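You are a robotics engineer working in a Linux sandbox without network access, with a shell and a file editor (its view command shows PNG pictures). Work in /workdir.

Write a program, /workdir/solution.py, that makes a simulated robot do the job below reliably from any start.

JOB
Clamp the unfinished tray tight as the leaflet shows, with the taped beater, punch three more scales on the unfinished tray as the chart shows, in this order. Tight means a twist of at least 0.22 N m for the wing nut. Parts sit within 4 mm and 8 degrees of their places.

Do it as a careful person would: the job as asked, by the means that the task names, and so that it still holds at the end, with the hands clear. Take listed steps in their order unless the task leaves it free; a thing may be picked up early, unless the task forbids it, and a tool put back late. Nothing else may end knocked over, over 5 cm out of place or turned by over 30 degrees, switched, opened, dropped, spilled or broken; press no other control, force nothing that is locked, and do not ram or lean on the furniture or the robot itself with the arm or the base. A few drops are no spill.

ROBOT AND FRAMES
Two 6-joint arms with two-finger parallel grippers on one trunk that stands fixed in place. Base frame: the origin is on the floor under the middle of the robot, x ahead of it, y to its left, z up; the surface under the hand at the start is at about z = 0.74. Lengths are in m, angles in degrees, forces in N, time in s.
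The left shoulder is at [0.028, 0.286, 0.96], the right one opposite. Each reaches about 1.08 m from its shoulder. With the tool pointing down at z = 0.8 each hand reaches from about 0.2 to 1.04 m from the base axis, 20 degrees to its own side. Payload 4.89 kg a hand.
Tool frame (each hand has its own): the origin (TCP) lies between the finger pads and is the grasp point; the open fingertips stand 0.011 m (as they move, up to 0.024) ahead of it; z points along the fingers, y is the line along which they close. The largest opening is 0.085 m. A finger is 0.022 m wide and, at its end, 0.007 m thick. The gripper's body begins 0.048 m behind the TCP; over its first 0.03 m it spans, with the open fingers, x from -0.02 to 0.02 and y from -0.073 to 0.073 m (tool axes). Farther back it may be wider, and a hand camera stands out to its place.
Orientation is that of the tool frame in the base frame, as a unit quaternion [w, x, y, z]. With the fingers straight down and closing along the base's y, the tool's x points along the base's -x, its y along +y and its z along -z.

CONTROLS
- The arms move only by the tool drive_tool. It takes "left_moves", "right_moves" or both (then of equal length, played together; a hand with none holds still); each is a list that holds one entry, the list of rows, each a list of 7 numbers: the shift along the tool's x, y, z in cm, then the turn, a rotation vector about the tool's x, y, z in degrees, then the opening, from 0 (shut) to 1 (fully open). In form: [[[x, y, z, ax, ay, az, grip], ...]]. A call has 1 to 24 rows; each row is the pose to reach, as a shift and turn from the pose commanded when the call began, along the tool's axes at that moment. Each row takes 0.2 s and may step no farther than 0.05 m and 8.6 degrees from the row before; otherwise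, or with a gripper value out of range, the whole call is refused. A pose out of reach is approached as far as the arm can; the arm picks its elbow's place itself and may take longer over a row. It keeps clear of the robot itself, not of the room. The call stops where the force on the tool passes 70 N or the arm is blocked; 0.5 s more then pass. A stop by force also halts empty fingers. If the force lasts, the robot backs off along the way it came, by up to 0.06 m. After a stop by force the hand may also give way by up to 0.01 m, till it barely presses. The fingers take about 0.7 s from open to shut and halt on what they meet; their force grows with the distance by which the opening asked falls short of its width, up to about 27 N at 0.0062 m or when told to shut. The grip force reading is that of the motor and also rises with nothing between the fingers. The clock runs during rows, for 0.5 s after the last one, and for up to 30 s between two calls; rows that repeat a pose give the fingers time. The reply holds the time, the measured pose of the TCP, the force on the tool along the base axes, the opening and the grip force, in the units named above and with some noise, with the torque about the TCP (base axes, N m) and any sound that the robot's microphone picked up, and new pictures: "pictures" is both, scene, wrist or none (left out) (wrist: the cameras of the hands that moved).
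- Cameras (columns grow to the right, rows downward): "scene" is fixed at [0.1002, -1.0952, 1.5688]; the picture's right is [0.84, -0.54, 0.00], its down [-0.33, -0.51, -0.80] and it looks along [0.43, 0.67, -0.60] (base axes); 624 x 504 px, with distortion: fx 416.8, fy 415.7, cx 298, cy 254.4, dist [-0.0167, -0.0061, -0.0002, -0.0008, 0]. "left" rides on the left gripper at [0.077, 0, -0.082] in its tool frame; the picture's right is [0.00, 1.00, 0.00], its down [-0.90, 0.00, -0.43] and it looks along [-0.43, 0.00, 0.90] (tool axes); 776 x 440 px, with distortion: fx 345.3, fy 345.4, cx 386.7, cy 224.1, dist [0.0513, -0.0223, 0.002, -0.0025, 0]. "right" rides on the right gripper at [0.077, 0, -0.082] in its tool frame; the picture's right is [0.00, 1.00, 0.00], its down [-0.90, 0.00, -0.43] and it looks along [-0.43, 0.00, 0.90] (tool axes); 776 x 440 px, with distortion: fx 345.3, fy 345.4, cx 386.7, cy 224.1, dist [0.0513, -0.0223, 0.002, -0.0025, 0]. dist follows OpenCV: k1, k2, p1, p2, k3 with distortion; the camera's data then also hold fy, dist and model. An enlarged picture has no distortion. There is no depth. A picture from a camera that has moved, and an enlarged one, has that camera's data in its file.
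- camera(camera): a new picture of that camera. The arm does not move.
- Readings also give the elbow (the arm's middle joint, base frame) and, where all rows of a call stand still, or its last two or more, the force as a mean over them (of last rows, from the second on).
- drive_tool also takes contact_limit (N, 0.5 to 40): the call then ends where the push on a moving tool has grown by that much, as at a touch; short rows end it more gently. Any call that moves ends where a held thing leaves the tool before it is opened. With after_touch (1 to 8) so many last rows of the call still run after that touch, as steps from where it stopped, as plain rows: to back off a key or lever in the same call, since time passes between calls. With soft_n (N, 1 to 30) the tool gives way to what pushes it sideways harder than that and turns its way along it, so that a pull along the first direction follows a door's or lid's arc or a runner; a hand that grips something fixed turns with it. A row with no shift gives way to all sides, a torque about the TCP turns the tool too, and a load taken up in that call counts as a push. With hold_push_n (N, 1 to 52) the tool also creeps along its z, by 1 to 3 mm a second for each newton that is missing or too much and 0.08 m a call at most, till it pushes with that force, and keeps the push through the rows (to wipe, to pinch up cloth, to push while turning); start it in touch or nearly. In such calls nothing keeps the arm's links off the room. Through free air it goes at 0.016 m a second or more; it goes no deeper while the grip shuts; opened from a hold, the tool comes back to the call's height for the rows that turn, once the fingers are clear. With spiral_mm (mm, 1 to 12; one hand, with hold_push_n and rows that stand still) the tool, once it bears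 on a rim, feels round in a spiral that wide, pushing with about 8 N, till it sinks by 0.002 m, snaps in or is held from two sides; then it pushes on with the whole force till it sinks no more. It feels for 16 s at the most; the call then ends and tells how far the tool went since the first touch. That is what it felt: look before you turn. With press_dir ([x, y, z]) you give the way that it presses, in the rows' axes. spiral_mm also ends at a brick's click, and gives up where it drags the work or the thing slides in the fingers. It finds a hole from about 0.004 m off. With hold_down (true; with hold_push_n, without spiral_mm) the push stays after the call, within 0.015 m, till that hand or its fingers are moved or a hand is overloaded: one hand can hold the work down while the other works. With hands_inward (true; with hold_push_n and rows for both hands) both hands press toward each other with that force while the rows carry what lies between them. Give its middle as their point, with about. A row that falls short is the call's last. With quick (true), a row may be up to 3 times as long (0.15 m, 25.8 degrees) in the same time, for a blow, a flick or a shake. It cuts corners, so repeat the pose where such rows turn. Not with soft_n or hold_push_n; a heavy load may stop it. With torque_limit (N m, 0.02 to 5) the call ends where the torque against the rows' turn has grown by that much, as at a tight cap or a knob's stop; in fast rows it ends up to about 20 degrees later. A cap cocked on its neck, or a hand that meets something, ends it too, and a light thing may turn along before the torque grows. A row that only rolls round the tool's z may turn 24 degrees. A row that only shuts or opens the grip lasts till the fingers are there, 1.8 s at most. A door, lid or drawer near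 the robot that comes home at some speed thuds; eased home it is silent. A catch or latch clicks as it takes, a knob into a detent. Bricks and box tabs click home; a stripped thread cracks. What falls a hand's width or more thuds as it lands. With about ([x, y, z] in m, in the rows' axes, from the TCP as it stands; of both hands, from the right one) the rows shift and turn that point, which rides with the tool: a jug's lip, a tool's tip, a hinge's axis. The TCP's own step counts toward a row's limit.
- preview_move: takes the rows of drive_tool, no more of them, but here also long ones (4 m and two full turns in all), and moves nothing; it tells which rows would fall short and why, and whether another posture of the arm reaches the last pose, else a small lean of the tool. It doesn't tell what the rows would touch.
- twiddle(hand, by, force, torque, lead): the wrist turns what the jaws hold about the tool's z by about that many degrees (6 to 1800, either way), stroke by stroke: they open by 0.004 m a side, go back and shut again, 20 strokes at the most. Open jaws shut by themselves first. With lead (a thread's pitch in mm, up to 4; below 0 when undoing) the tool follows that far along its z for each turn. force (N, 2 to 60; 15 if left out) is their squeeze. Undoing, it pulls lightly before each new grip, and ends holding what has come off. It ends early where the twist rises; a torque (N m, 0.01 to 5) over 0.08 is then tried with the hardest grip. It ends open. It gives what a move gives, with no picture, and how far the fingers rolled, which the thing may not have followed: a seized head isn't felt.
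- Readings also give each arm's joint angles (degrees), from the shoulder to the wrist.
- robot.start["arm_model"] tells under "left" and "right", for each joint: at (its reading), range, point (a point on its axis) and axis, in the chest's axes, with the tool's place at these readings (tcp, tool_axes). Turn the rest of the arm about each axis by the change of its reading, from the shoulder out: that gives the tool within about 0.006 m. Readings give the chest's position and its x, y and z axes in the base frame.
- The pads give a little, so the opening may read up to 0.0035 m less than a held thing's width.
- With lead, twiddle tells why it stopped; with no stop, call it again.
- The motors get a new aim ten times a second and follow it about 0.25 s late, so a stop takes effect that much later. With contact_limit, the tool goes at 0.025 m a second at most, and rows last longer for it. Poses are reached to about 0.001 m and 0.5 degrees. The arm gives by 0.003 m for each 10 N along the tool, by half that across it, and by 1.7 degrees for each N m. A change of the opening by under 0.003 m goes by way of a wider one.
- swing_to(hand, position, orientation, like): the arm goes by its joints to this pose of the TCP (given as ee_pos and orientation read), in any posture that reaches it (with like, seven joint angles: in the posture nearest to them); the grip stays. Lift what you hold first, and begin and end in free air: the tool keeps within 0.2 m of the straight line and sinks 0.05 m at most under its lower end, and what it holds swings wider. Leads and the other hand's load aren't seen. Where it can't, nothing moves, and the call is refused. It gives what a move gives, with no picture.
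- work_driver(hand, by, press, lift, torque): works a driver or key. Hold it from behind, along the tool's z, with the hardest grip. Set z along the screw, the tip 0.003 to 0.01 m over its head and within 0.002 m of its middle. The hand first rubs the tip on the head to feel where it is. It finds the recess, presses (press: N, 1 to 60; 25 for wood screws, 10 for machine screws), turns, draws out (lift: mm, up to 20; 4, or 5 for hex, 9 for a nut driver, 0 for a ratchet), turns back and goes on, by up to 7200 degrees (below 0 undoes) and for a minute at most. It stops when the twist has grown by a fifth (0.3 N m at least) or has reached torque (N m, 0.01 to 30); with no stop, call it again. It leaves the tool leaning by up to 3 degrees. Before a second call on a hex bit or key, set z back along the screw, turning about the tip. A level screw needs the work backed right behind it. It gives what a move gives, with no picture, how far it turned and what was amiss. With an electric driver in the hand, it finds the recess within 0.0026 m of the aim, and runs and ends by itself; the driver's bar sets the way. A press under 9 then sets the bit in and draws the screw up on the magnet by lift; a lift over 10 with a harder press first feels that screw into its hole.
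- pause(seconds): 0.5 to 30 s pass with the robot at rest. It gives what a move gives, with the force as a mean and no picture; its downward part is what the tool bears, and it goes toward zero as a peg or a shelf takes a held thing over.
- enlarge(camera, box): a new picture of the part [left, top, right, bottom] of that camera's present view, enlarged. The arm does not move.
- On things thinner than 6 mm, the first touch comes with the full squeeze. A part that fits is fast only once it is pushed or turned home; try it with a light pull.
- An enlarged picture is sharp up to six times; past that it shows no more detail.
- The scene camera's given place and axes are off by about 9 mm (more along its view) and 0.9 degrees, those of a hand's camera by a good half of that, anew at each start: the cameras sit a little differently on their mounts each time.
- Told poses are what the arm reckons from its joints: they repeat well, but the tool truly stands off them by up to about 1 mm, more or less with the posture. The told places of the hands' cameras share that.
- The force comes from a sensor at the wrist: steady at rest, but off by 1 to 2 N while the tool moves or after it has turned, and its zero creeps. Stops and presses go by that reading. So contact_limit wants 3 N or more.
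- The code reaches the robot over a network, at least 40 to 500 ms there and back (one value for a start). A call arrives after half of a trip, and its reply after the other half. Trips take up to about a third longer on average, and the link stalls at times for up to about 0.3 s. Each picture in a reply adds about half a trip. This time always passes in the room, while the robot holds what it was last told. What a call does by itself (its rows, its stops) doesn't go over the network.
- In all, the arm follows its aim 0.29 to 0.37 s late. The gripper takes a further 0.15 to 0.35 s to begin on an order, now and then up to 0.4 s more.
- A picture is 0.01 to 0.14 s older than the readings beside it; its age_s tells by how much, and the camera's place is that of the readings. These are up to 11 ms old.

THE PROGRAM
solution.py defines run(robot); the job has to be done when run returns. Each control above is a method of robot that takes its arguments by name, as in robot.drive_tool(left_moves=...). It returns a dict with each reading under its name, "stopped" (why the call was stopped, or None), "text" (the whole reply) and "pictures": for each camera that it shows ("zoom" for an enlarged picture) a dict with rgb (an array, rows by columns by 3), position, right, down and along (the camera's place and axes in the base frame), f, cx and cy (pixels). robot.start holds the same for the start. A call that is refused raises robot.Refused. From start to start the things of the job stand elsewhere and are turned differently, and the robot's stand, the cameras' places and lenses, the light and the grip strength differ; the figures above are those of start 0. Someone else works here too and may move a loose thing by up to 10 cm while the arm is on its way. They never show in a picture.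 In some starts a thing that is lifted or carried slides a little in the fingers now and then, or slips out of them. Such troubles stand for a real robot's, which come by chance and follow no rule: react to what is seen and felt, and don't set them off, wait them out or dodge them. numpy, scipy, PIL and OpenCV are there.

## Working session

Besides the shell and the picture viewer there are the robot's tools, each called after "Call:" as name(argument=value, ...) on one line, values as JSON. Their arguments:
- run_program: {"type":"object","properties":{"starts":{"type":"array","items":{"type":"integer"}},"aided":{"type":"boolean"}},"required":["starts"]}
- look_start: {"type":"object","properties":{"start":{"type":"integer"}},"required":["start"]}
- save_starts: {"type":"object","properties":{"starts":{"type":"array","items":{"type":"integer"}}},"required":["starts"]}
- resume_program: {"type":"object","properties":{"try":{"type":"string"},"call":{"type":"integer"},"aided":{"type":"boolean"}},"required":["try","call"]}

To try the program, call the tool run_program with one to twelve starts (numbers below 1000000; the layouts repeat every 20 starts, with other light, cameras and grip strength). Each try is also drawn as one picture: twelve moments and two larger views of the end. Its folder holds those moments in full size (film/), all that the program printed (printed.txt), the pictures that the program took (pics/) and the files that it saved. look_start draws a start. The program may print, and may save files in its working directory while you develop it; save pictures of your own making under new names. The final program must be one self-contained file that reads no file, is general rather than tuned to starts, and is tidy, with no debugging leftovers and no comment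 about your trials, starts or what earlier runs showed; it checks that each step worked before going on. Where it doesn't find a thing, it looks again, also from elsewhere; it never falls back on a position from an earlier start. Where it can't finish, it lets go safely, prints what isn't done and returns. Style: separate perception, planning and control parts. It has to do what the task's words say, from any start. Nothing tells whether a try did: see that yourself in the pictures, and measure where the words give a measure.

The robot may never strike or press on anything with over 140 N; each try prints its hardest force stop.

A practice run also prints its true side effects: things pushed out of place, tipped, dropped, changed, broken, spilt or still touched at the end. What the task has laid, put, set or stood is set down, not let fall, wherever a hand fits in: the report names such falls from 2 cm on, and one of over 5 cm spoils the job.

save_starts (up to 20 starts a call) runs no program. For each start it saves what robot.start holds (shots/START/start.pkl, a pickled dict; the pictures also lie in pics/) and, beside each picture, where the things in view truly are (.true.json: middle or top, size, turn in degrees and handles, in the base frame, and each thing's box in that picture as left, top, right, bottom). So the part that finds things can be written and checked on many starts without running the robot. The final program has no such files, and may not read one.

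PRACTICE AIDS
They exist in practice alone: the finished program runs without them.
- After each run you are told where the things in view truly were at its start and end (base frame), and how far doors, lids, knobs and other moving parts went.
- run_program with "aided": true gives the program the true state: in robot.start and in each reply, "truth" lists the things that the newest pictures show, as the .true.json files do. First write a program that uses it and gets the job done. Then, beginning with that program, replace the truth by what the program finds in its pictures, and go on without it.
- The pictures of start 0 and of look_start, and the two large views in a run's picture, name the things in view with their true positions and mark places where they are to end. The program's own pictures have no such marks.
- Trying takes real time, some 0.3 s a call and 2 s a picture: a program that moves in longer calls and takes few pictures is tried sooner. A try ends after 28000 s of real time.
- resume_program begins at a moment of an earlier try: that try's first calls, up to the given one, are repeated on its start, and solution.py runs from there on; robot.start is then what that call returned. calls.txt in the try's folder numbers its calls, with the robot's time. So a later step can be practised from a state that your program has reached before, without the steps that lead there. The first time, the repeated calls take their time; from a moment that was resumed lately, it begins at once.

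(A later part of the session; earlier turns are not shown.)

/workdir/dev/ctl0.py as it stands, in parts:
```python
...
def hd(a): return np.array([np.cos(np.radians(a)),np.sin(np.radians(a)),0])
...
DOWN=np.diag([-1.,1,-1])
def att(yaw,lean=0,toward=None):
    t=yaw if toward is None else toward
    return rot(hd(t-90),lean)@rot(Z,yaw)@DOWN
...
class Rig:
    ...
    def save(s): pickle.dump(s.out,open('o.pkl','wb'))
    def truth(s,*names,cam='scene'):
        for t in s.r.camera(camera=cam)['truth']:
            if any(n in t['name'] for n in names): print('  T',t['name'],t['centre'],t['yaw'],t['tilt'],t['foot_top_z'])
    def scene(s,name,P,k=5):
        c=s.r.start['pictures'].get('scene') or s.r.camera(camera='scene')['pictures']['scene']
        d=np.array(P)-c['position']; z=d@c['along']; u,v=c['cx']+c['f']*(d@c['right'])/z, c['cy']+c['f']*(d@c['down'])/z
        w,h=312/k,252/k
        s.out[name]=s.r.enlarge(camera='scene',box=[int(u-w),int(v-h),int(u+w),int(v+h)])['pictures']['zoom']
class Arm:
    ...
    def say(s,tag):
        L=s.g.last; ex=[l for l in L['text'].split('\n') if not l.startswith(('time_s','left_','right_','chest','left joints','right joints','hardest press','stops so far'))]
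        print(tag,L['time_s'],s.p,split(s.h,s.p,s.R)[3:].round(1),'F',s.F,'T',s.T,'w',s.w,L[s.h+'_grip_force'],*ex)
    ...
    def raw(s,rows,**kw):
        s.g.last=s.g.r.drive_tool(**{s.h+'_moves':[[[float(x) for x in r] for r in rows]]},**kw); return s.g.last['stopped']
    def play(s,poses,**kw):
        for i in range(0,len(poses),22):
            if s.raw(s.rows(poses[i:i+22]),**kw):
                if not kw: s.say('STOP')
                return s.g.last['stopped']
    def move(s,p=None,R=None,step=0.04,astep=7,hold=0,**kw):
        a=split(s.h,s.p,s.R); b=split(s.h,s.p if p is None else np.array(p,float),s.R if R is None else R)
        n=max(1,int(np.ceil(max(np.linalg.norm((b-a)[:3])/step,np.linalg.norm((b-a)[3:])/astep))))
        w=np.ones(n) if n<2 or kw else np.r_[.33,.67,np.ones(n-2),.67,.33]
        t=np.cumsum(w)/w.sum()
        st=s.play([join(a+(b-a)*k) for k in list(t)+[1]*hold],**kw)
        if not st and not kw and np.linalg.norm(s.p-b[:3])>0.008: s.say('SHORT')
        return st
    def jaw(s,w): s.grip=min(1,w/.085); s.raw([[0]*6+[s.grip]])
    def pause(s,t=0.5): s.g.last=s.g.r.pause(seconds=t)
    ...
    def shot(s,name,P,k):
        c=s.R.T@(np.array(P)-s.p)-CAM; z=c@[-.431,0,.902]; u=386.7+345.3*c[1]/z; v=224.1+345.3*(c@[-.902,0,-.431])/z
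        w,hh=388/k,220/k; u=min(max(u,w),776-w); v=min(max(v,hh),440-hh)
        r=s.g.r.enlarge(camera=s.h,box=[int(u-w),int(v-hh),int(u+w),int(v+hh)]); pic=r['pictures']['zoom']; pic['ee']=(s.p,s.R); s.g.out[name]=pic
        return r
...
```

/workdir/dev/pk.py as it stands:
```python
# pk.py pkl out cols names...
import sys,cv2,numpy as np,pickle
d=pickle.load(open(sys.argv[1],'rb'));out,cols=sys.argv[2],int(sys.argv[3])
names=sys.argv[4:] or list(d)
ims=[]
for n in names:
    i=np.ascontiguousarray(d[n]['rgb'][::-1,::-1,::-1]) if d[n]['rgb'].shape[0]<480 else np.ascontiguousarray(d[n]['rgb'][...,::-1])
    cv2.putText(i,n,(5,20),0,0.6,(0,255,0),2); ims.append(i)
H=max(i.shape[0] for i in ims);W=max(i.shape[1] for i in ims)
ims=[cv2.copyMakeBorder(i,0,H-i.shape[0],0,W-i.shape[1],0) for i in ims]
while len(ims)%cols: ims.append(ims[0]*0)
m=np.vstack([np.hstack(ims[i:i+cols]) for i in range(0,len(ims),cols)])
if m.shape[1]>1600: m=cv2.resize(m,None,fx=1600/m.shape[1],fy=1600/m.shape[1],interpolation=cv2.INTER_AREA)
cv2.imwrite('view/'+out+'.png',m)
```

View /workdir/view/a.png

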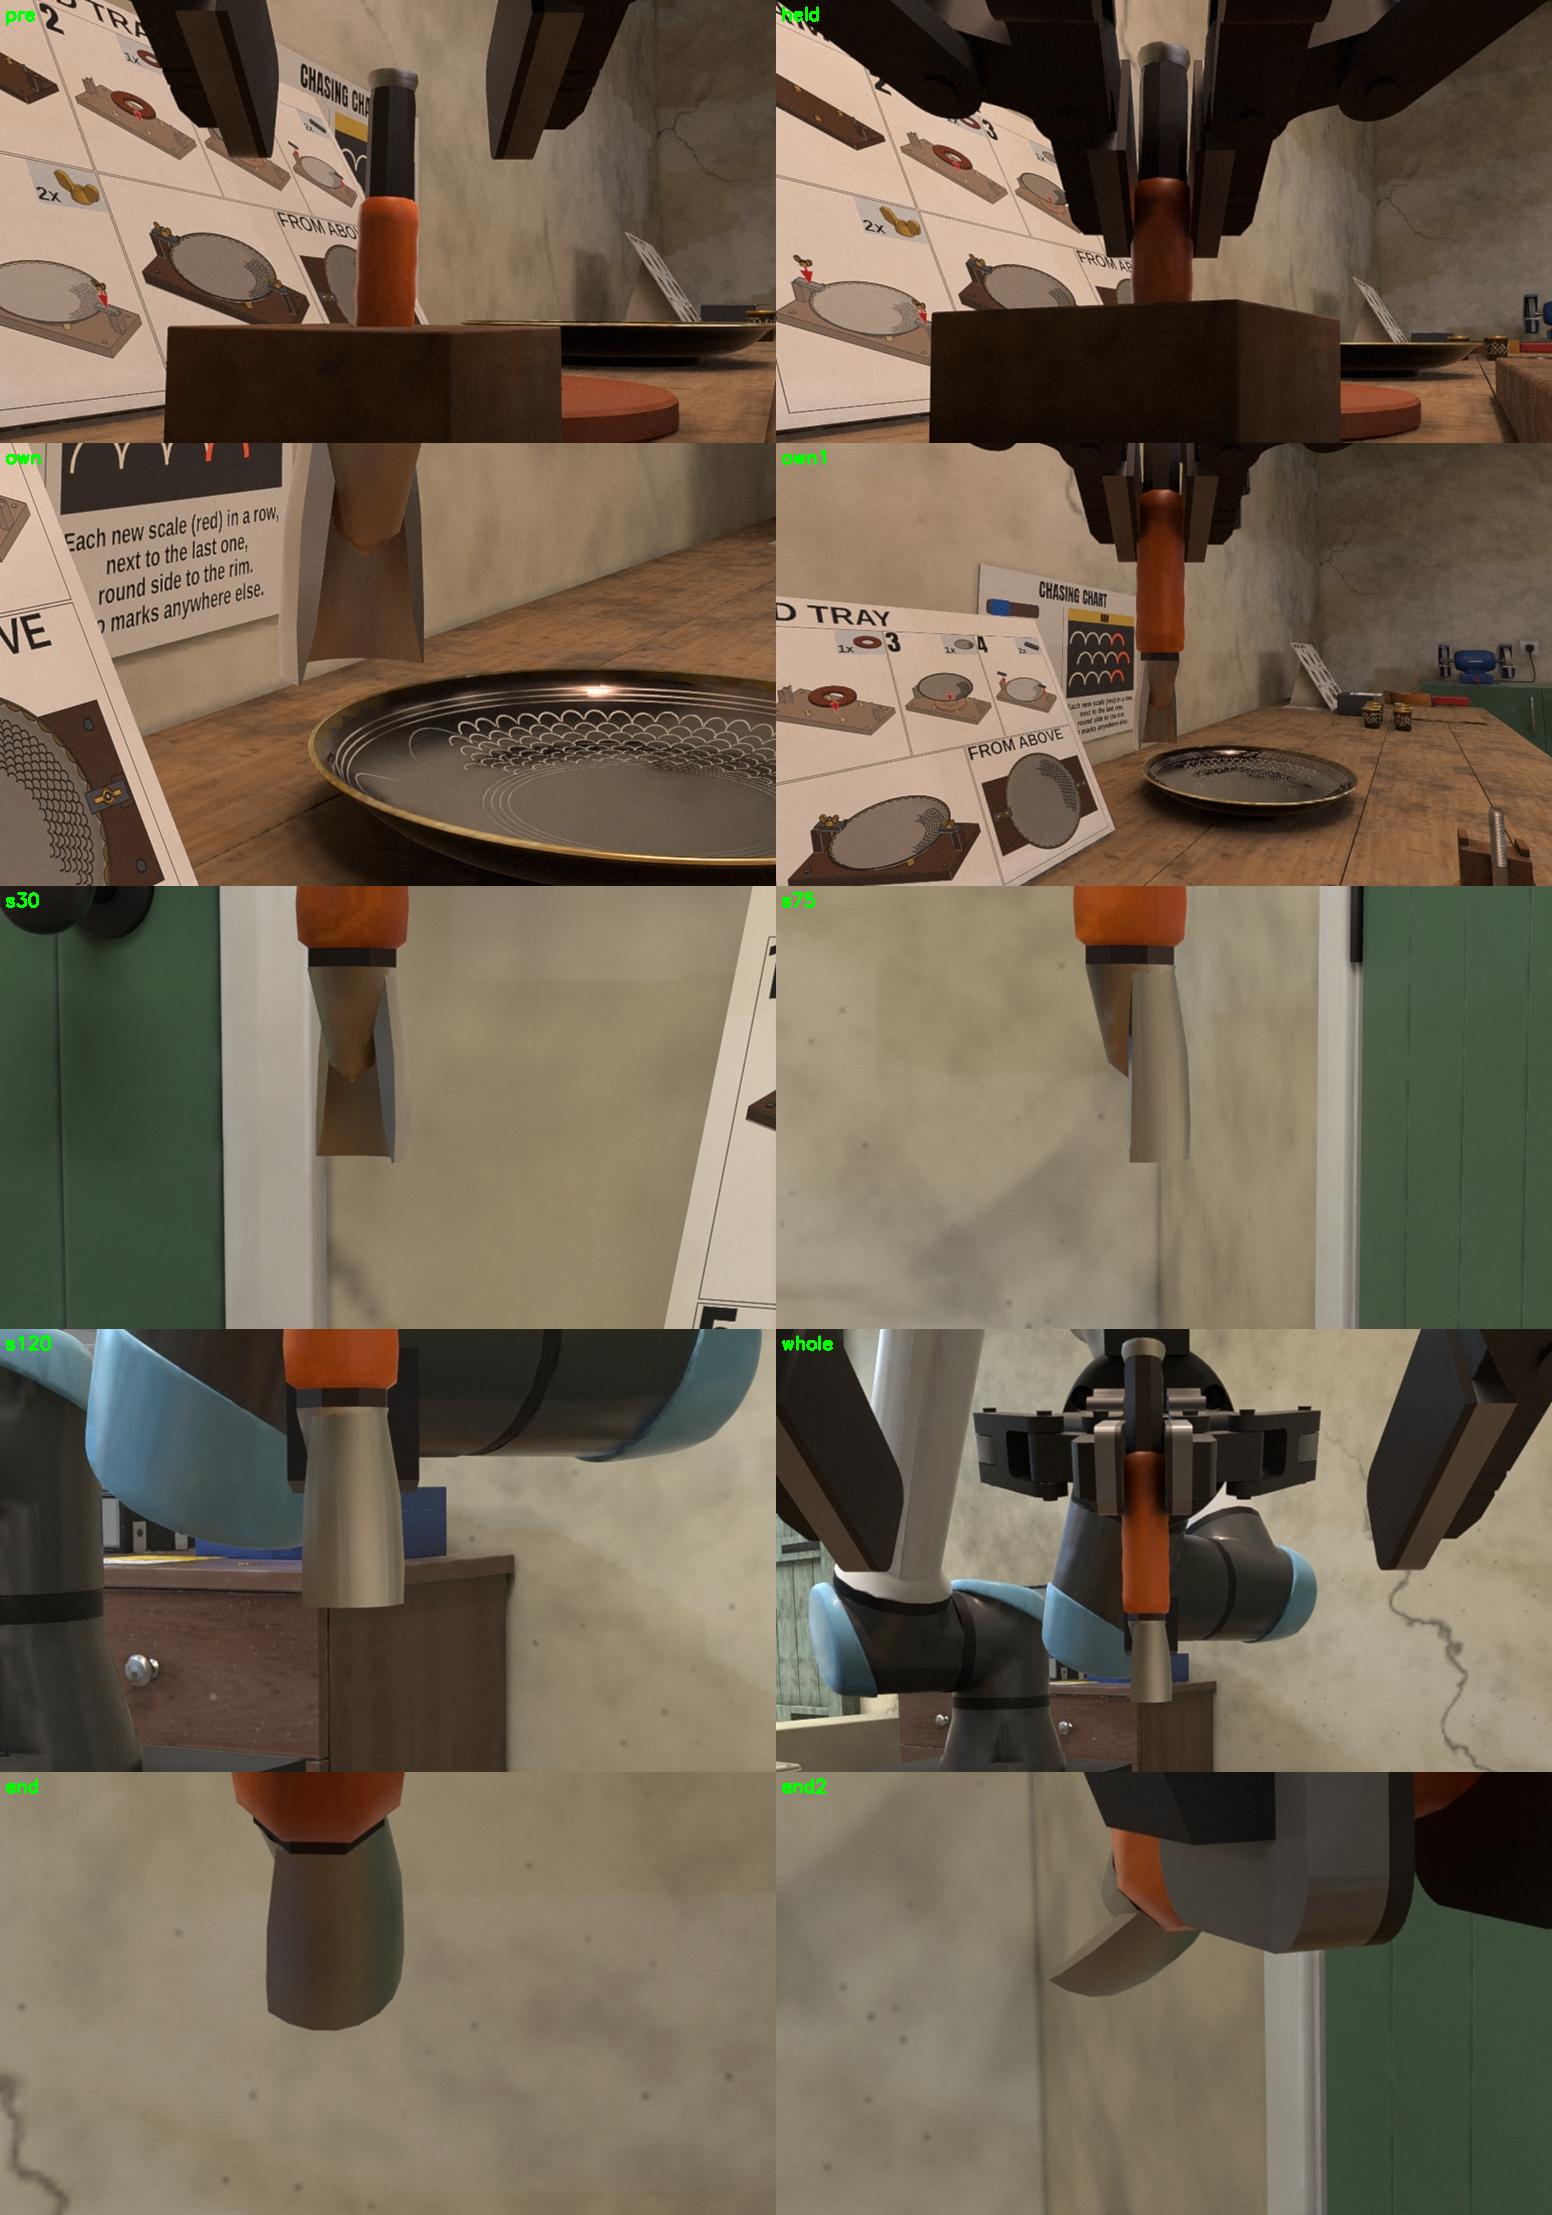

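View /workdir/runs/015_start8/film.png

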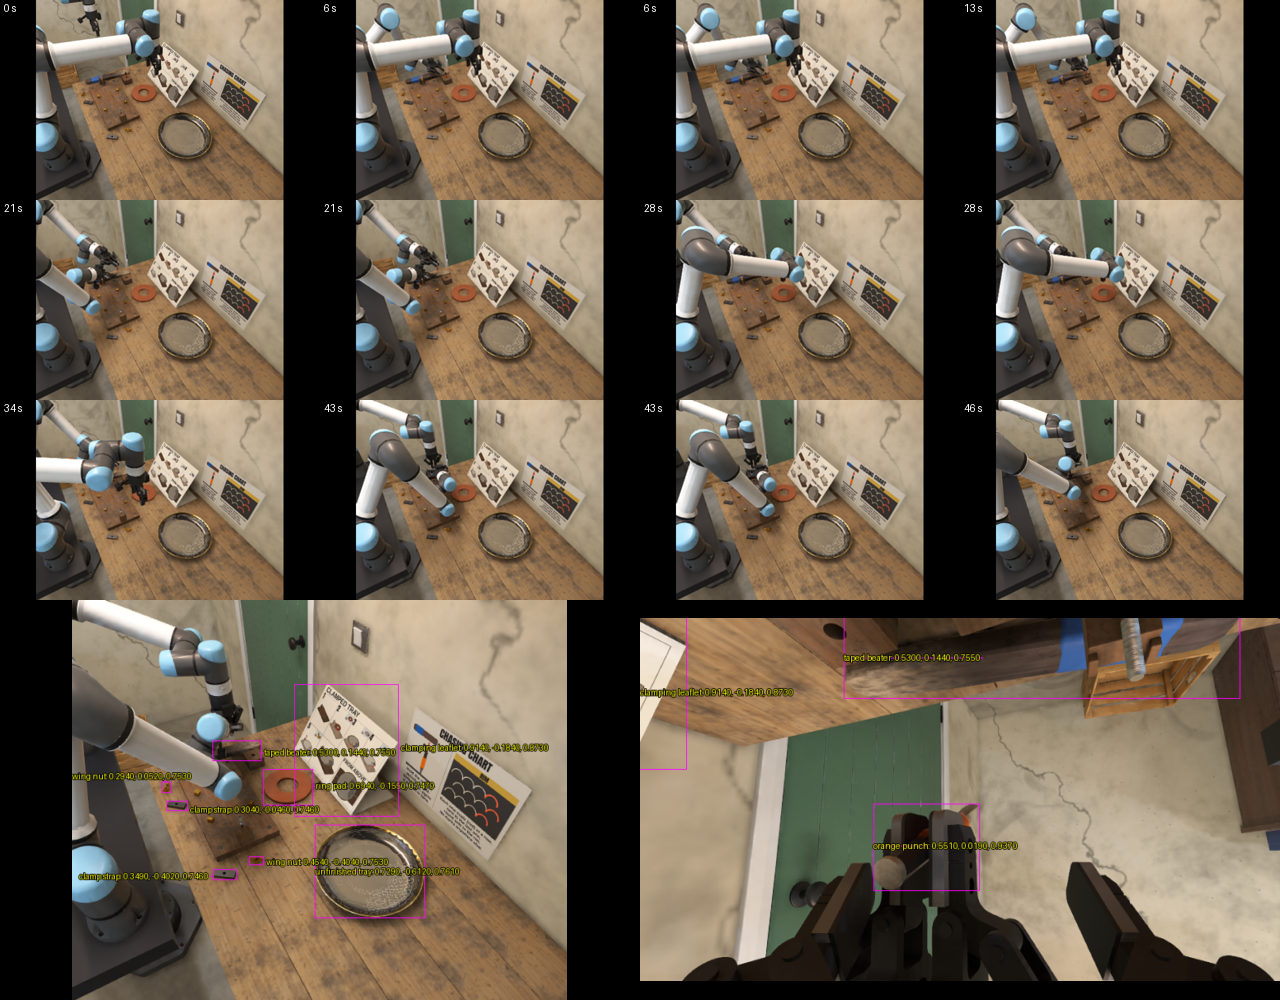

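```bash
cd /workdir
cat dev/ctl0.py > solution.py; cat >> solution.py <<'E'
def run(robot):
    g=Rig(robot); L=Arm(g,'left'); A=Arm(g,'right')
    B=np.array([.4553,-.13,0])
    L.move([.35,.55,1.1],DOWN)
    c,y=np.array([.524,.15,0]),-8; gp=c-hd(y)*.055
    A.grip=.9; A.move(gp+Z*1.0,att(y)); A.pause(); A.say('free'); A.move(gp+Z*.767,step=.02,hold=1); A.say('at'); A.jaw(0); A.say('shut')
    A.move(gp+Z*1.0,step=.02); A.pause(); A.say('lifted'); g.truth('beater',cam='right')
    A.move([.55,-.45,1.0],att(140),step=.03,astep=5); A.pause(); A.say('standby'); g.truth('beater',cam='right')
    P=np.array([.640,.03,.808])
    def at(h,P,back=0): R=att(h,55); return P-R[:,2]*(.012+back),R
    L.grip=.4; p,R=at(-45,P,.05); L.move(p+Z*.1,R); L.move(p,R); L.move(*at(-45,P),step=.01,hold=1); L.say('at'); L.jaw(0); L.say('shut')
    L.play([at(h,P+Z*.004) for h in np.linspace(-45,-90,10)]+[at(-90,P+Z*.001)]); L.say('turned'); L.jaw(.03); g.truth('punch',cam='left')
    L.play([at(h,P) for h in np.linspace(-90,-45,8)]); L.jaw(0); L.say('shut'); g.truth('punch',cam='left'); L.shot('block',P,1.5)
    L.move(L.p+Z*.05,step=.01); L.move(L.p+Z*.1); g.truth('punch',cam='left'); L.say('up')
    az=-131.6; T=B+hd(az)*.091+Z*.7973
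    L.move(*at(az,T+Z*.16)); L.move(*at(az,T+Z*.07),hold=1); L.pause(); L.say('hover'); g.truth('punch','tray',cam='left'); L.shot('hover',T,2); L.shot('hover4',T,4)
    g.scene('sc',T+Z*.05,4)
    g.save()
E
```

```text
(no output)
```

Call:
resume_program(try="014_start8", call=340, aided=true)

```text
start 8: the program ran to its end; ended at 749 s after 34 calls; force stops 0; side effects: bench punch is still touched; picture: runs/016_start8/film.png
truly, at the start (base frame, m): ring pad middle [0.694, -0.155, 0.747], turned -172.0 degrees; unfinished tray middle [0.729, -0.612, 0.761], turned -92.0 degrees; clamp strap middle [0.304, -0.046, 0.746], turned -41.0 degrees; clamp strap middle [0.349, -0.402, 0.746], turned -36.0 degrees; wing nut middle [0.294, 0.052, 0.753], turned 45.0 degrees; wing nut middle [0.454, -0.404, 0.753], turned 147.0 degrees; taped beater middle [0.524, 0.15, 0.755], turned -8.0 degrees; orange punch middle [0.639, 0.03, 0.796], turned 0.0 degrees; clamping leaflet middle [0.914, -0.184, 0.873], turned -90.0 degrees
truly, at the end (base frame, m): unfinished tray middle [0.455, -0.132, 0.805], turned -89.0 degrees; clamp strap middle [0.455, -0.31, 0.831], turned -90.0 degrees; wing nut middle [0.455, -0.309, 0.85], turned -22.0 degrees; taped beater middle [0.515, -0.419, 0.951], turned 140.0 degrees; orange punch middle [0.396, -0.197, 0.855], turned -131.0 degrees
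free 693.5 [0.47   0.1574 1.    ] [ 0.1 -0.2 -7.7] F [-0.3 -0.4 -0.4] T [ 0.07 -0.05  0.02] w 0.0768 0.0
at 697.3 [0.4686 0.1575 0.7669] [ 0.1 -0.2 -7.7] F [-0.1 -0.2  0.5] T [ 0.05 -0.01  0.03] w 0.0768 0.0
shut 699.7 [0.4686 0.1575 0.767 ] [-0.  -0.2 -7.7] F [-0.4 -0.1  0.1] T [ 0.04 -0.18  0.04] w 0.0469 28.4
lifted 704.5 [0.4702 0.157  1.0005] [ 0.1  0.1 -7.7] F [ 0.1  0.3 -3.6] T [-0.02  0.2  -0.01] w 0.0469 27.3
  T taped beater [0.525, 0.15, 0.988] -8.0 1 [0.97, 1.005]
standby 714.1 [ 0.5516 -0.4497  0.9984] [  0.2   0.2 140.4] F [ 1.2  1.2 -5. ] T [-0.26  0.17 -0.04] w 0.0469 28.0
  T taped beater [0.515, -0.419, 0.951] 140.0 42 [0.821, 1.081]
at 723.2 [0.6331 0.0369 0.8146] [-39.1 -38.8 -45.1] F [ 0.2 -3.  -0.1] T [-0.1   0.17  0.27] w 0.0337 0.0
shut 724.9 [0.6331 0.0369 0.8146] [-39.1 -38.8 -45.1] F [ 0.2 -2.9 -0.1] T [-0.1   0.17  0.25] w 0.0122 28.5
turned 728.0 [0.6396 0.0397 0.8164] [-55.   -0.2 -89.8] F [-0.5 -3.6  0.2] T [-0.05  0.18  0.09] w 0.0122 27.7
  T orange punch [0.639, 0.031, 0.796] -45.0 2 [0.748, 0.844]
shut 734.0 [0.6331 0.037  0.8152] [-39.  -38.9 -45.4] F [ 0.2 -2.9  0.1] T [-0.08  0.2   0.25] w 0.0122 27.6
  T orange punch [0.639, 0.031, 0.796] -45.0 2 [0.748, 0.844]
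  T orange punch [0.639, 0.032, 0.945] -45.0 2 [0.897, 0.993]
up 739.0 [0.6331 0.0375 0.9642] [-39.  -38.9 -45.4] F [ 0.5 -2.9 -1. ] T [-0.14  0.17  0.24] w 0.0122 27.9
hover 747.2 [ 0.4017 -0.1909  0.8743] [ -41.4   36.4 -131.4] F [-1.7 -2.8  1.3] T [-0.1  -0.01 -0.06] w 0.0122 28.2
  T unfinished tray [0.455, -0.132, 0.805] -89.0 0 [0.784, 0.826]
  T orange punch [0.396, -0.197, 0.855] -131.0 2 [0.807, 0.903]
```

```bash
cd /workdir; python dev/pk.py runs/016_start8/o.pkl a 2; python dev/pk.py runs/005_start8/geo.pkl b 2 beater_top beater_side; sed -i 's/gp=c-hd(y)\*.055/gp=c+hd(y)*.01/' solution.py
```

```text
(no output)
```

View /workdir/view/a.png

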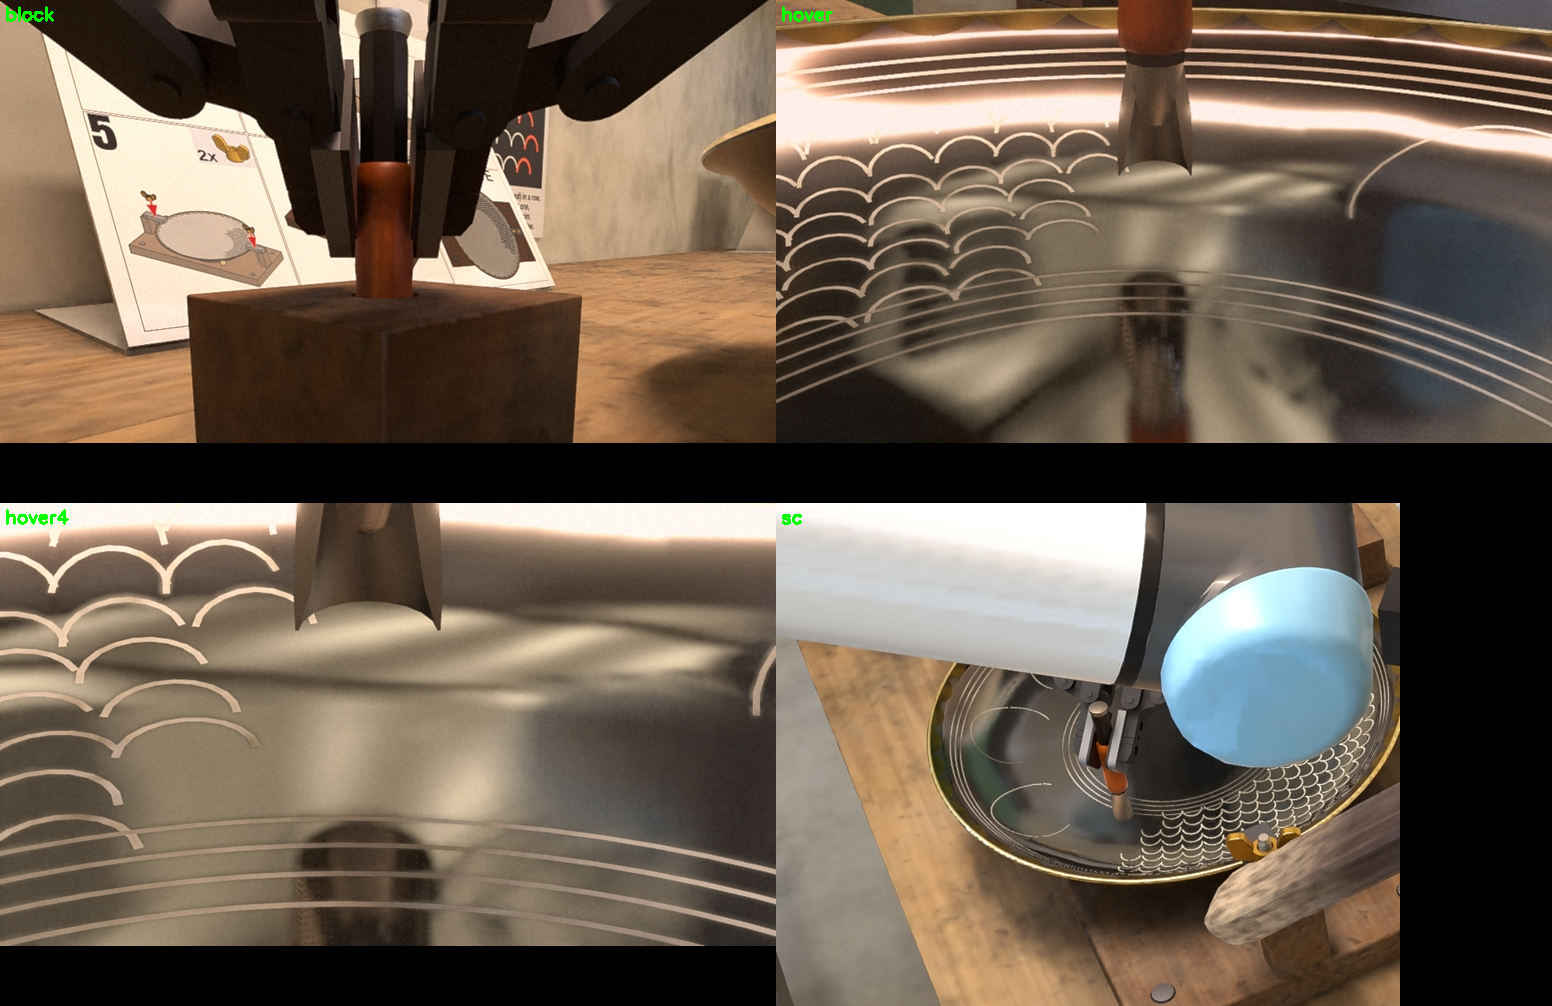

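View /workdir/view/b.png

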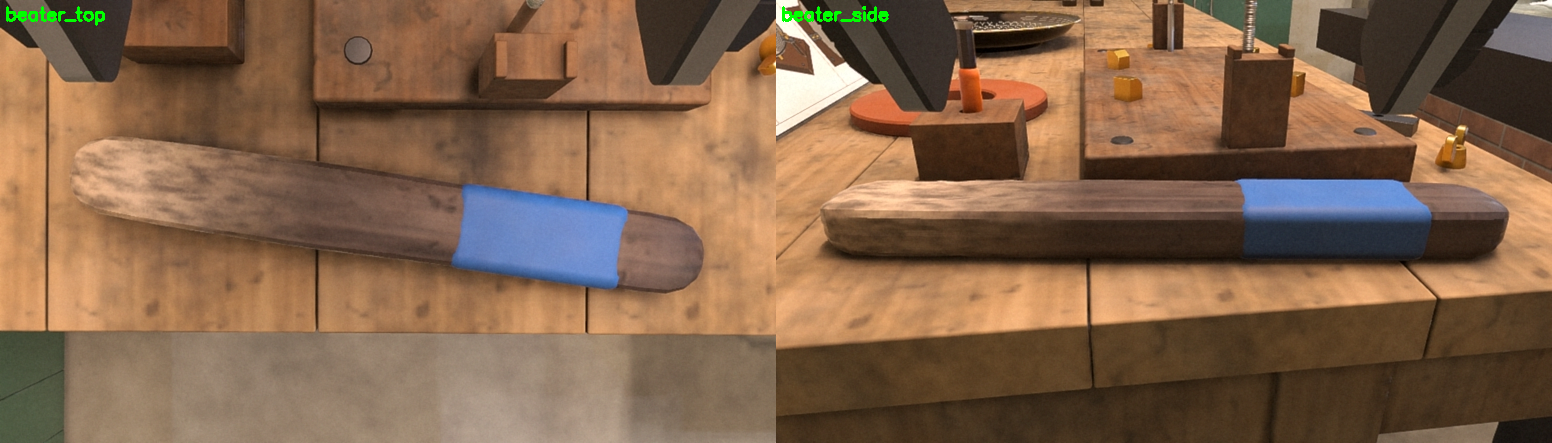

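Call:
resume_program(try="014_start8", call=340, aided=true)

```text
start 8: the program ran to its end; ended at 749 s after 34 calls; force stops 0; side effects: bench punch is still touched; picture: runs/017_start8/film.png
truly, at the start (base frame, m): ring pad middle [0.694, -0.155, 0.747], turned -172.0 degrees; unfinished tray middle [0.729, -0.612, 0.761], turned -92.0 degrees; clamp strap middle [0.304, -0.046, 0.746], turned -41.0 degrees; clamp strap middle [0.349, -0.402, 0.746], turned -36.0 degrees; wing nut middle [0.294, 0.052, 0.753], turned 45.0 degrees; wing nut middle [0.454, -0.404, 0.753], turned 147.0 degrees; taped beater middle [0.524, 0.15, 0.755], turned -8.0 degrees; orange punch middle [0.639, 0.03, 0.796], turned 0.0 degrees; clamping leaflet middle [0.914, -0.184, 0.873], turned -90.0 degrees
truly, at the end (base frame, m): unfinished tray middle [0.455, -0.131, 0.805], turned -89.0 degrees; clamp strap middle [0.455, -0.31, 0.831], turned -90.0 degrees; wing nut middle [0.455, -0.309, 0.85], turned -22.0 degrees; taped beater middle [0.557, -0.455, 0.988], turned 140.0 degrees; orange punch middle [0.396, -0.197, 0.856], turned -131.0 degrees
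free 693.4 [0.534  0.1485 1.0003] [ 0.2 -0.1 -7.8] F [-0.5 -0.2 -0.1] T [ 0.04 -0.07  0.02] w 0.0768 0.0
at 697.3 [0.5338 0.1476 0.7672] [ 0.2 -0.1 -7.8] F [-0.1 -0.2  0.5] T [ 0.05 -0.01  0.03] w 0.0768 0.1
shut 699.7 [0.5338 0.1478 0.7673] [ 0.2 -0.1 -7.8] F [-0.1 -0.3  0.3] T [0.07 0.01 0.04] w 0.0469 27.3
lifted 704.5 [0.5341 0.1489 0.9996] [ 0.2 -0.1 -7.8] F [ 0.   0.4 -3.6] T [-0.06 -0.04  0.  ] w 0.0469 27.3
  T taped beater [0.524, 0.151, 0.987] -8.0 0 [0.972, 1.003]
standby 714.2 [ 0.5495 -0.4492  1.0001] [ -0.1   0.  139.7] F [ 1.5  1.3 -5. ] T [-0.15  0.27 -0.06] w 0.0469 27.9
  T taped beater [0.557, -0.455, 0.988] 140.0 0 [0.973, 1.003]
at 723.2 [0.6332 0.0376 0.8148] [-39.3 -38.9 -45.1] F [ 0.2 -2.7 -0.2] T [-0.13  0.18  0.26] w 0.0337 0.2
shut 724.8 [0.6333 0.0376 0.8147] [-38.8 -38.9 -44.9] F [ 0.2 -3.2  0. ] T [-0.08  0.2   0.26] w 0.0122 27.9
turned 727.9 [0.6397 0.0395 0.8182] [-55.3  -0.  -90.3] F [-1.7 -3.1  6.8] T [-0.09  0.22  0.08] w 0.0122 27.7
  T orange punch [0.639, 0.031, 0.796] -44.0 4 [0.748, 0.844]
shut 734.4 [0.6331 0.0372 0.8132] [-38.6 -39.1 -44.8] F [ 0.3 -3.4  0. ] T [-0.11  0.17  0.27] w 0.0122 27.7
  T orange punch [0.639, 0.032, 0.796] -44.0 4 [0.748, 0.844]
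  T orange punch [0.639, 0.031, 0.945] -44.0 3 [0.896, 0.993]
up 739.3 [0.6333 0.0368 0.9622] [-38.2 -38.9 -44.7] F [ 0.2 -2.8 -0.8] T [-0.11  0.15  0.24] w 0.0122 27.4
hover 747.5 [ 0.4013 -0.1913  0.8742] [ -41.1   36.4 -131.7] F [-1.6 -3.4  1.5] T [-0.03 -0.01 -0.13] w 0.0122 28.2
  T unfinished tray [0.455, -0.131, 0.805] -89.0 0 [0.784, 0.826]
  T orange punch [0.396, -0.197, 0.856] -131.0 4 [0.808, 0.904]
```

```bash
cd /workdir; tail -2 runs/017_start8/calls.txt
cat dev/ctl0.py > solution.py; cat >> solution.py <<'E'
def at(h,P,back=0): R=att(h,55); return P-R[:,2]*(.012+back),R
def run(robot):
    g=Rig(robot); L=Arm(g,'left',0); A=Arm(g,'right',0)
    B=np.array([.455,-.131,0])
    for i,(H,dl) in enumerate(((.06,.005),(.1,.01),(.12,.02),(.115,.033))):
        az=-131.6-8.37*i; T=B+hd(az)*.091+Z*.7973
        L.move(*at(az,T+Z*.066),hold=1); L.move(L.p-Z*.012,step=.002,contact_limit=3); L.say('touch')
        p=T+hd(az+90)*.125+hd(az)*.002; p[2]=.93
        A.move(p+Z*.05,att(az+270)); A.move(p,att(az+270),hold=1); A.move(p-Z*.06,step=.003,contact_limit=3); A.say('btouch'); g.truth('beater','punch')
        z0=A.p[2]; A.move(A.p+Z*H,hold=1)
        A.raw([[0,0,(H+dl)*100,0,0,0,0]]*2+[[0,0,0,0,0,0,0]],quick=True); A.say('hit'); L.say('L'); g.truth('beater','punch')
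        L.move(L.p+Z*.012,hold=1); L.shot(f'm{i}',T,4)
    g.save()
E
```

```text
373 748.6 s camera
374 748.9 s enlarge
```

Call:
resume_program(try="017_start8", call=374, aided=true)

```text
start 8: the program ran to its end; ended at 818 s after 44 calls; force stops 0; side effects: bench punch tipped; picture: runs/018_start8/film.png
truly, at the start (base frame, m): ring pad middle [0.694, -0.155, 0.747], turned -172.0 degrees; unfinished tray middle [0.729, -0.612, 0.761], turned -92.0 degrees; clamp strap middle [0.304, -0.046, 0.746], turned -41.0 degrees; clamp strap middle [0.349, -0.402, 0.746], turned -36.0 degrees; wing nut middle [0.294, 0.052, 0.753], turned 45.0 degrees; wing nut middle [0.454, -0.404, 0.753], turned 147.0 degrees; taped beater middle [0.524, 0.15, 0.755], turned -8.0 degrees; orange punch middle [0.639, 0.03, 0.796], turned 0.0 degrees; clamping leaflet middle [0.914, -0.184, 0.873], turned -90.0 degrees
truly, at the end (base frame, m): unfinished tray middle [0.455, -0.131, 0.805], turned -89.0 degrees; clamp strap middle [0.454, 0.049, 0.832], turned 86.0 degrees; clamp strap middle [0.455, -0.31, 0.831], turned -90.0 degrees; wing nut middle [0.455, 0.049, 0.851], turned 90.0 degrees; wing nut middle [0.455, -0.309, 0.85], turned -21.0 degrees; taped beater middle [0.425, -0.299, 1.009], turned 114.0 degrees; orange punch middle [0.467, -0.14, 0.801], turned -28.0 degrees
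T [ 0.01 -0.02  0.04] w 0.0 23.0
btouch 777.7 [ 0.4641 -0.2864  0.8939] [  0.    0.1 130.1] F [ 0.4 -0.5 -2.7] T [ 0.1   0.03 -0.01] w 0.0469 27.8 stopped in row 15 (right hand): the force on the tool changed by as much as was asked; the commanded pose now lies on the row's line, as far along as the tool got
  T taped beater [0.474, -0.298, 0.881] 130.0 9 [0.837, 0.925]
  T orange punch [0.467, -0.14, 0.801] -28.0 90 [0.792, 0.811]
hit 781.5 [ 0.4638 -0.2863  0.9931] [  0.3   0.  130.1] F [-0.1 -0.4 -3.4] T [ 0.1   0.06 -0.02] w 0.0469 26.8
L 781.5 [ 0.3934 -0.1827  0.8583] [ -35.5   42.1 -139.9] F [-0.4  0.   0.4] T [ 0.04 -0.06  0.05] w 0.0 22.1
  T taped beater [0.474, -0.298, 0.982] 130.0 8 [0.94, 1.023]
  T orange punch [0.467, -0.14, 0.801] -28.0 90 [0.792, 0.811]
touch 787.5 [ 0.3855 -0.1734  0.8577] [ -29.2   46.7 -148.2] F [ 0.3  0.1 -0.3] T [-0.04  0.05  0.01] w 0.0 22.4
btouch 794.7 [ 0.4418 -0.2861  0.8946] [  0.1   0.2 121.5] F [-0.6 -0.1 -3.4] T [ 0.07 -0.07  0.01] w 0.0469 27.3 stopped in row 15 (right hand): the force on the tool changed by as much as was asked; the commanded pose now lies on the row's line, as far along as the tool got
  T taped beater [0.45, -0.299, 0.883] 121.0 8 [0.843, 0.922]
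  T orange punch [0.467, -0.14, 0.801] -28.0 90 [0.792, 0.811]
hit 798.6 [ 0.4409 -0.2861  1.0136] [  0.2   0.  121.5] F [-0.3  0.7 -4. ] T [-0.02  0.01 -0.02] w 0.0473 27.6
L 798.6 [ 0.3855 -0.1733  0.8578] [ -29.2   46.7 -148.2] F [-0.2  0.1 -0.4] T [-0.04  0.04  0.02] w 0.0 22.6
  T taped beater [0.449, -0.299, 1.007] 122.0 4 [0.979, 1.035]
  T orange punch [0.467, -0.14, 0.801] -28.0 90 [0.792, 0.811]
touch 804.5 [ 0.3809 -0.1632  0.8582] [ -21.5   50.5 -156.5] F [-0.1  0.   0.2] T [ 0.02 -0.04  0.  ] w 0.0 22.3
btouch 811.9 [ 0.4193 -0.2827  0.892 ] [ -0.3  -0.1 113.3] F [ 0.3 -0.1 -2.4] T [0.05 0.02 0.  ] w 0.0469 27.5 stopped in row 15 (right hand): the force on the tool changed by as much as was asked; the commanded pose now lies on the row's line, as far along as the tool got
  T taped beater [0.426, -0.297, 0.88] 113.0 6 [0.847, 0.913]
  T orange punch [0.467, -0.14, 0.801] -28.0 90 [0.792, 0.811]
hit 815.8 [ 0.4191 -0.2826  1.006 ] [  0.1   0.1 113.1] F [ 0.3 -0.5 -3.5] T [ 0.15  0.11 -0.03] w 0.0469 26.2
L 815.8 [ 0.3806 -0.1632  0.8583] [ -21.4   50.5 -156.6] F [-0.7  0.   0.1] T [ 0.01 -0.05  0.04] w 0.0 22.9
  T taped beater [0.426, -0.298, 1.009] 114.0 5 [0.979, 1.039]
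  T orange punch [0.467, -0.14, 0.801] -28.0 90 [0.792, 0.811]
```

```bash
cd /workdir; head -12 runs/018_start8/printed.txt | cut -c1-250;  python dev/pk.py runs/018_start8/o.pkl a 2 m0
```

```text
touch 752.1 [ 0.4011 -0.1921  0.8582] [ -41.    36.7 -131.3] F [-0.2  0.2  0. ] T [ 0.   -0.03  0.04] w 0.0 22.5
btouch 760.7 [ 0.4864 -0.2838  0.8825] [ -0.3  -0.  138.2] F [ 0.6  1.4 -3.7] T [ 0.08  0.12 -0.04] w 0.0469 27.8 stopped in row 19 (right hand): the force on the tool changed by as much as was asked; the commanded pose now lies on the row's line, as
  T taped beater [0.498, -0.294, 0.87] 138.0 9 [0.827, 0.914]
  T orange punch [0.467, -0.14, 0.801] -28.0 90 [0.792, 0.811]
hit 764.5 [ 0.4869 -0.2839  0.9436] [ -0.2   0.2 138.2] F [-0.3 -0.3 -4. ] T [ 0.06  0.   -0.02] w 0.0469 27.4
L 764.5 [ 0.4011 -0.1922  0.8575] [ -41.    36.8 -131.3] F [0.  0.4 0.2] T [-0.02 -0.03  0.04] w 0.0 22.1
  T taped beater [0.498, -0.294, 0.931] 138.0 9 [0.887, 0.975]
  T orange punch [0.467, -0.14, 0.801] -28.0 90 [0.792, 0.811]
touch 770.5 [ 0.3933 -0.1828  0.8583] [ -35.5   42.1 -139.9] F [-0.6 -0.3 -0.2] T [ 0.01 -0.02  0.04] w 0.0 23.0
btouch 777.7 [ 0.4641 -0.2864  0.8939] [  0.    0.1 130.1] F [ 0.4 -0.5 -2.7] T [ 0.1   0.03 -0.01] w 0.0469 27.8 stopped in row 15 (right hand): the force on the tool changed by as much as was asked; the commanded pose now lies on the row's line, as
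  T taped beater [0.474, -0.298, 0.881] 130.0 9 [0.837, 0.925]
  T orange punch [0.467, -0.14, 0.801] -28.0 90 [0.792, 0.811]
```

View /workdir/runs/018_start8/film.png

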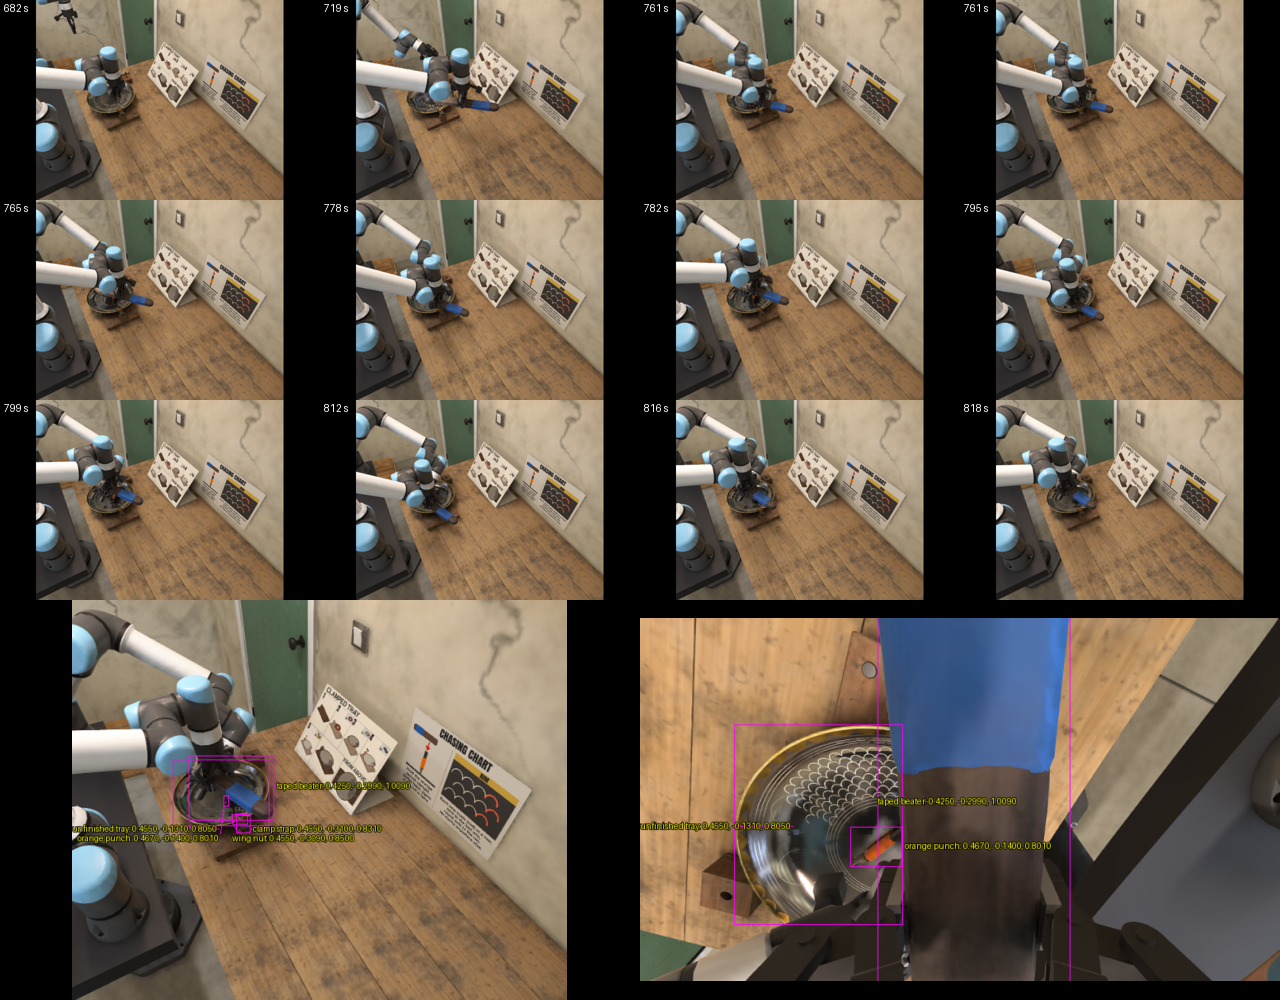

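```bash
cd /workdir; cat > dev/pun0.py <<'E'
def at(h,P,back=0): R=att(h,55); return P-R[:,2]*(.012+back),R
def setup(robot):
    g=Rig(robot); L=Arm(g,'left'); A=Arm(g,'right')
    L.move([.35,.55,1.1],DOWN)
    c,y=np.array([.524,.15,0]),-8; gp=c+hd(y)*.015
    A.grip=.9; A.move(gp+Z*1.0,att(y)); A.move(gp+Z*.765,step=.02,hold=1); A.jaw(0)
    A.move(gp+Z*1.0,step=.02)
    A.move([.55,-.45,1.0],att(140),step=.03,astep=5); g.truth('beater',cam='right')
    P=np.array([.640,.03,.808])
    L.grip=.4; p,R=at(-45,P,.05); L.move(p+Z*.1,R); L.move(p,R); L.move(*at(-45,P),step=.01,hold=1); L.jaw(0)
    L.play([at(h,P+Z*.004) for h in np.linspace(-45,-90,10)]+[at(-90,P+Z*.001)]); L.jaw(.03)
    L.play([at(h,P) for h in np.linspace(-90,-45,8)]); L.jaw(0)
    L.move(L.p+Z*.05,step=.01); L.move(L.p+Z*.1)
    B=np.array([.455,-.131,0]); az=-131.6; T=B+hd(az)*.091+Z*.7973
    L.move(*at(az,T+Z*.16)); L.move(*at(az,T+Z*.07),hold=1); L.say('hover'); g.truth('punch','tray',cam='left')
    return g,L,A,B
E
cat dev/ctl0.py dev/pun0.py > solution.py; cat >> solution.py <<'E'
def run(robot):
    g,L,A,B=setup(robot)
    for i,(H,dl) in enumerate(((.06,.005),(.1,.01),(.12,.02),(.115,.033))):
        az=-131.6-8.37*i; T=B+hd(az)*.091+Z*.7973
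        L.move(*at(az,T+Z*.066),hold=1); L.move(L.p-Z*.012,step=.002,contact_limit=3); L.say('touch')
        p=T+hd(az+90)*.12+hd(az)*.002; p[2]=.93
        A.move(p+Z*.05,att(az+270)); A.move(p,att(az+270),hold=1); A.move(p-Z*.06,step=.003,contact_limit=3); A.say('btouch'); g.truth('beater','punch')
        z0=A.p[2]; A.move(A.p+Z*H,hold=1)
        A.raw([[0,0,(H+dl)*100,0,0,0,0]]*2+[[0,0,0,0,0,0,0]],quick=True); A.say('hit'); L.say('L'); g.truth('beater','punch')
        L.move(L.p+Z*.012,hold=1); L.shot(f'm{i}',T,4)
    g.save()
E
sed -i "s/print(tag,L\['time_s'\]\(.*\),\*ex)/print(tag,L['time_s']\1,*[e[:90] for e in ex])/" dev/ctl0.py solution.py
```

```text
(no output)
```

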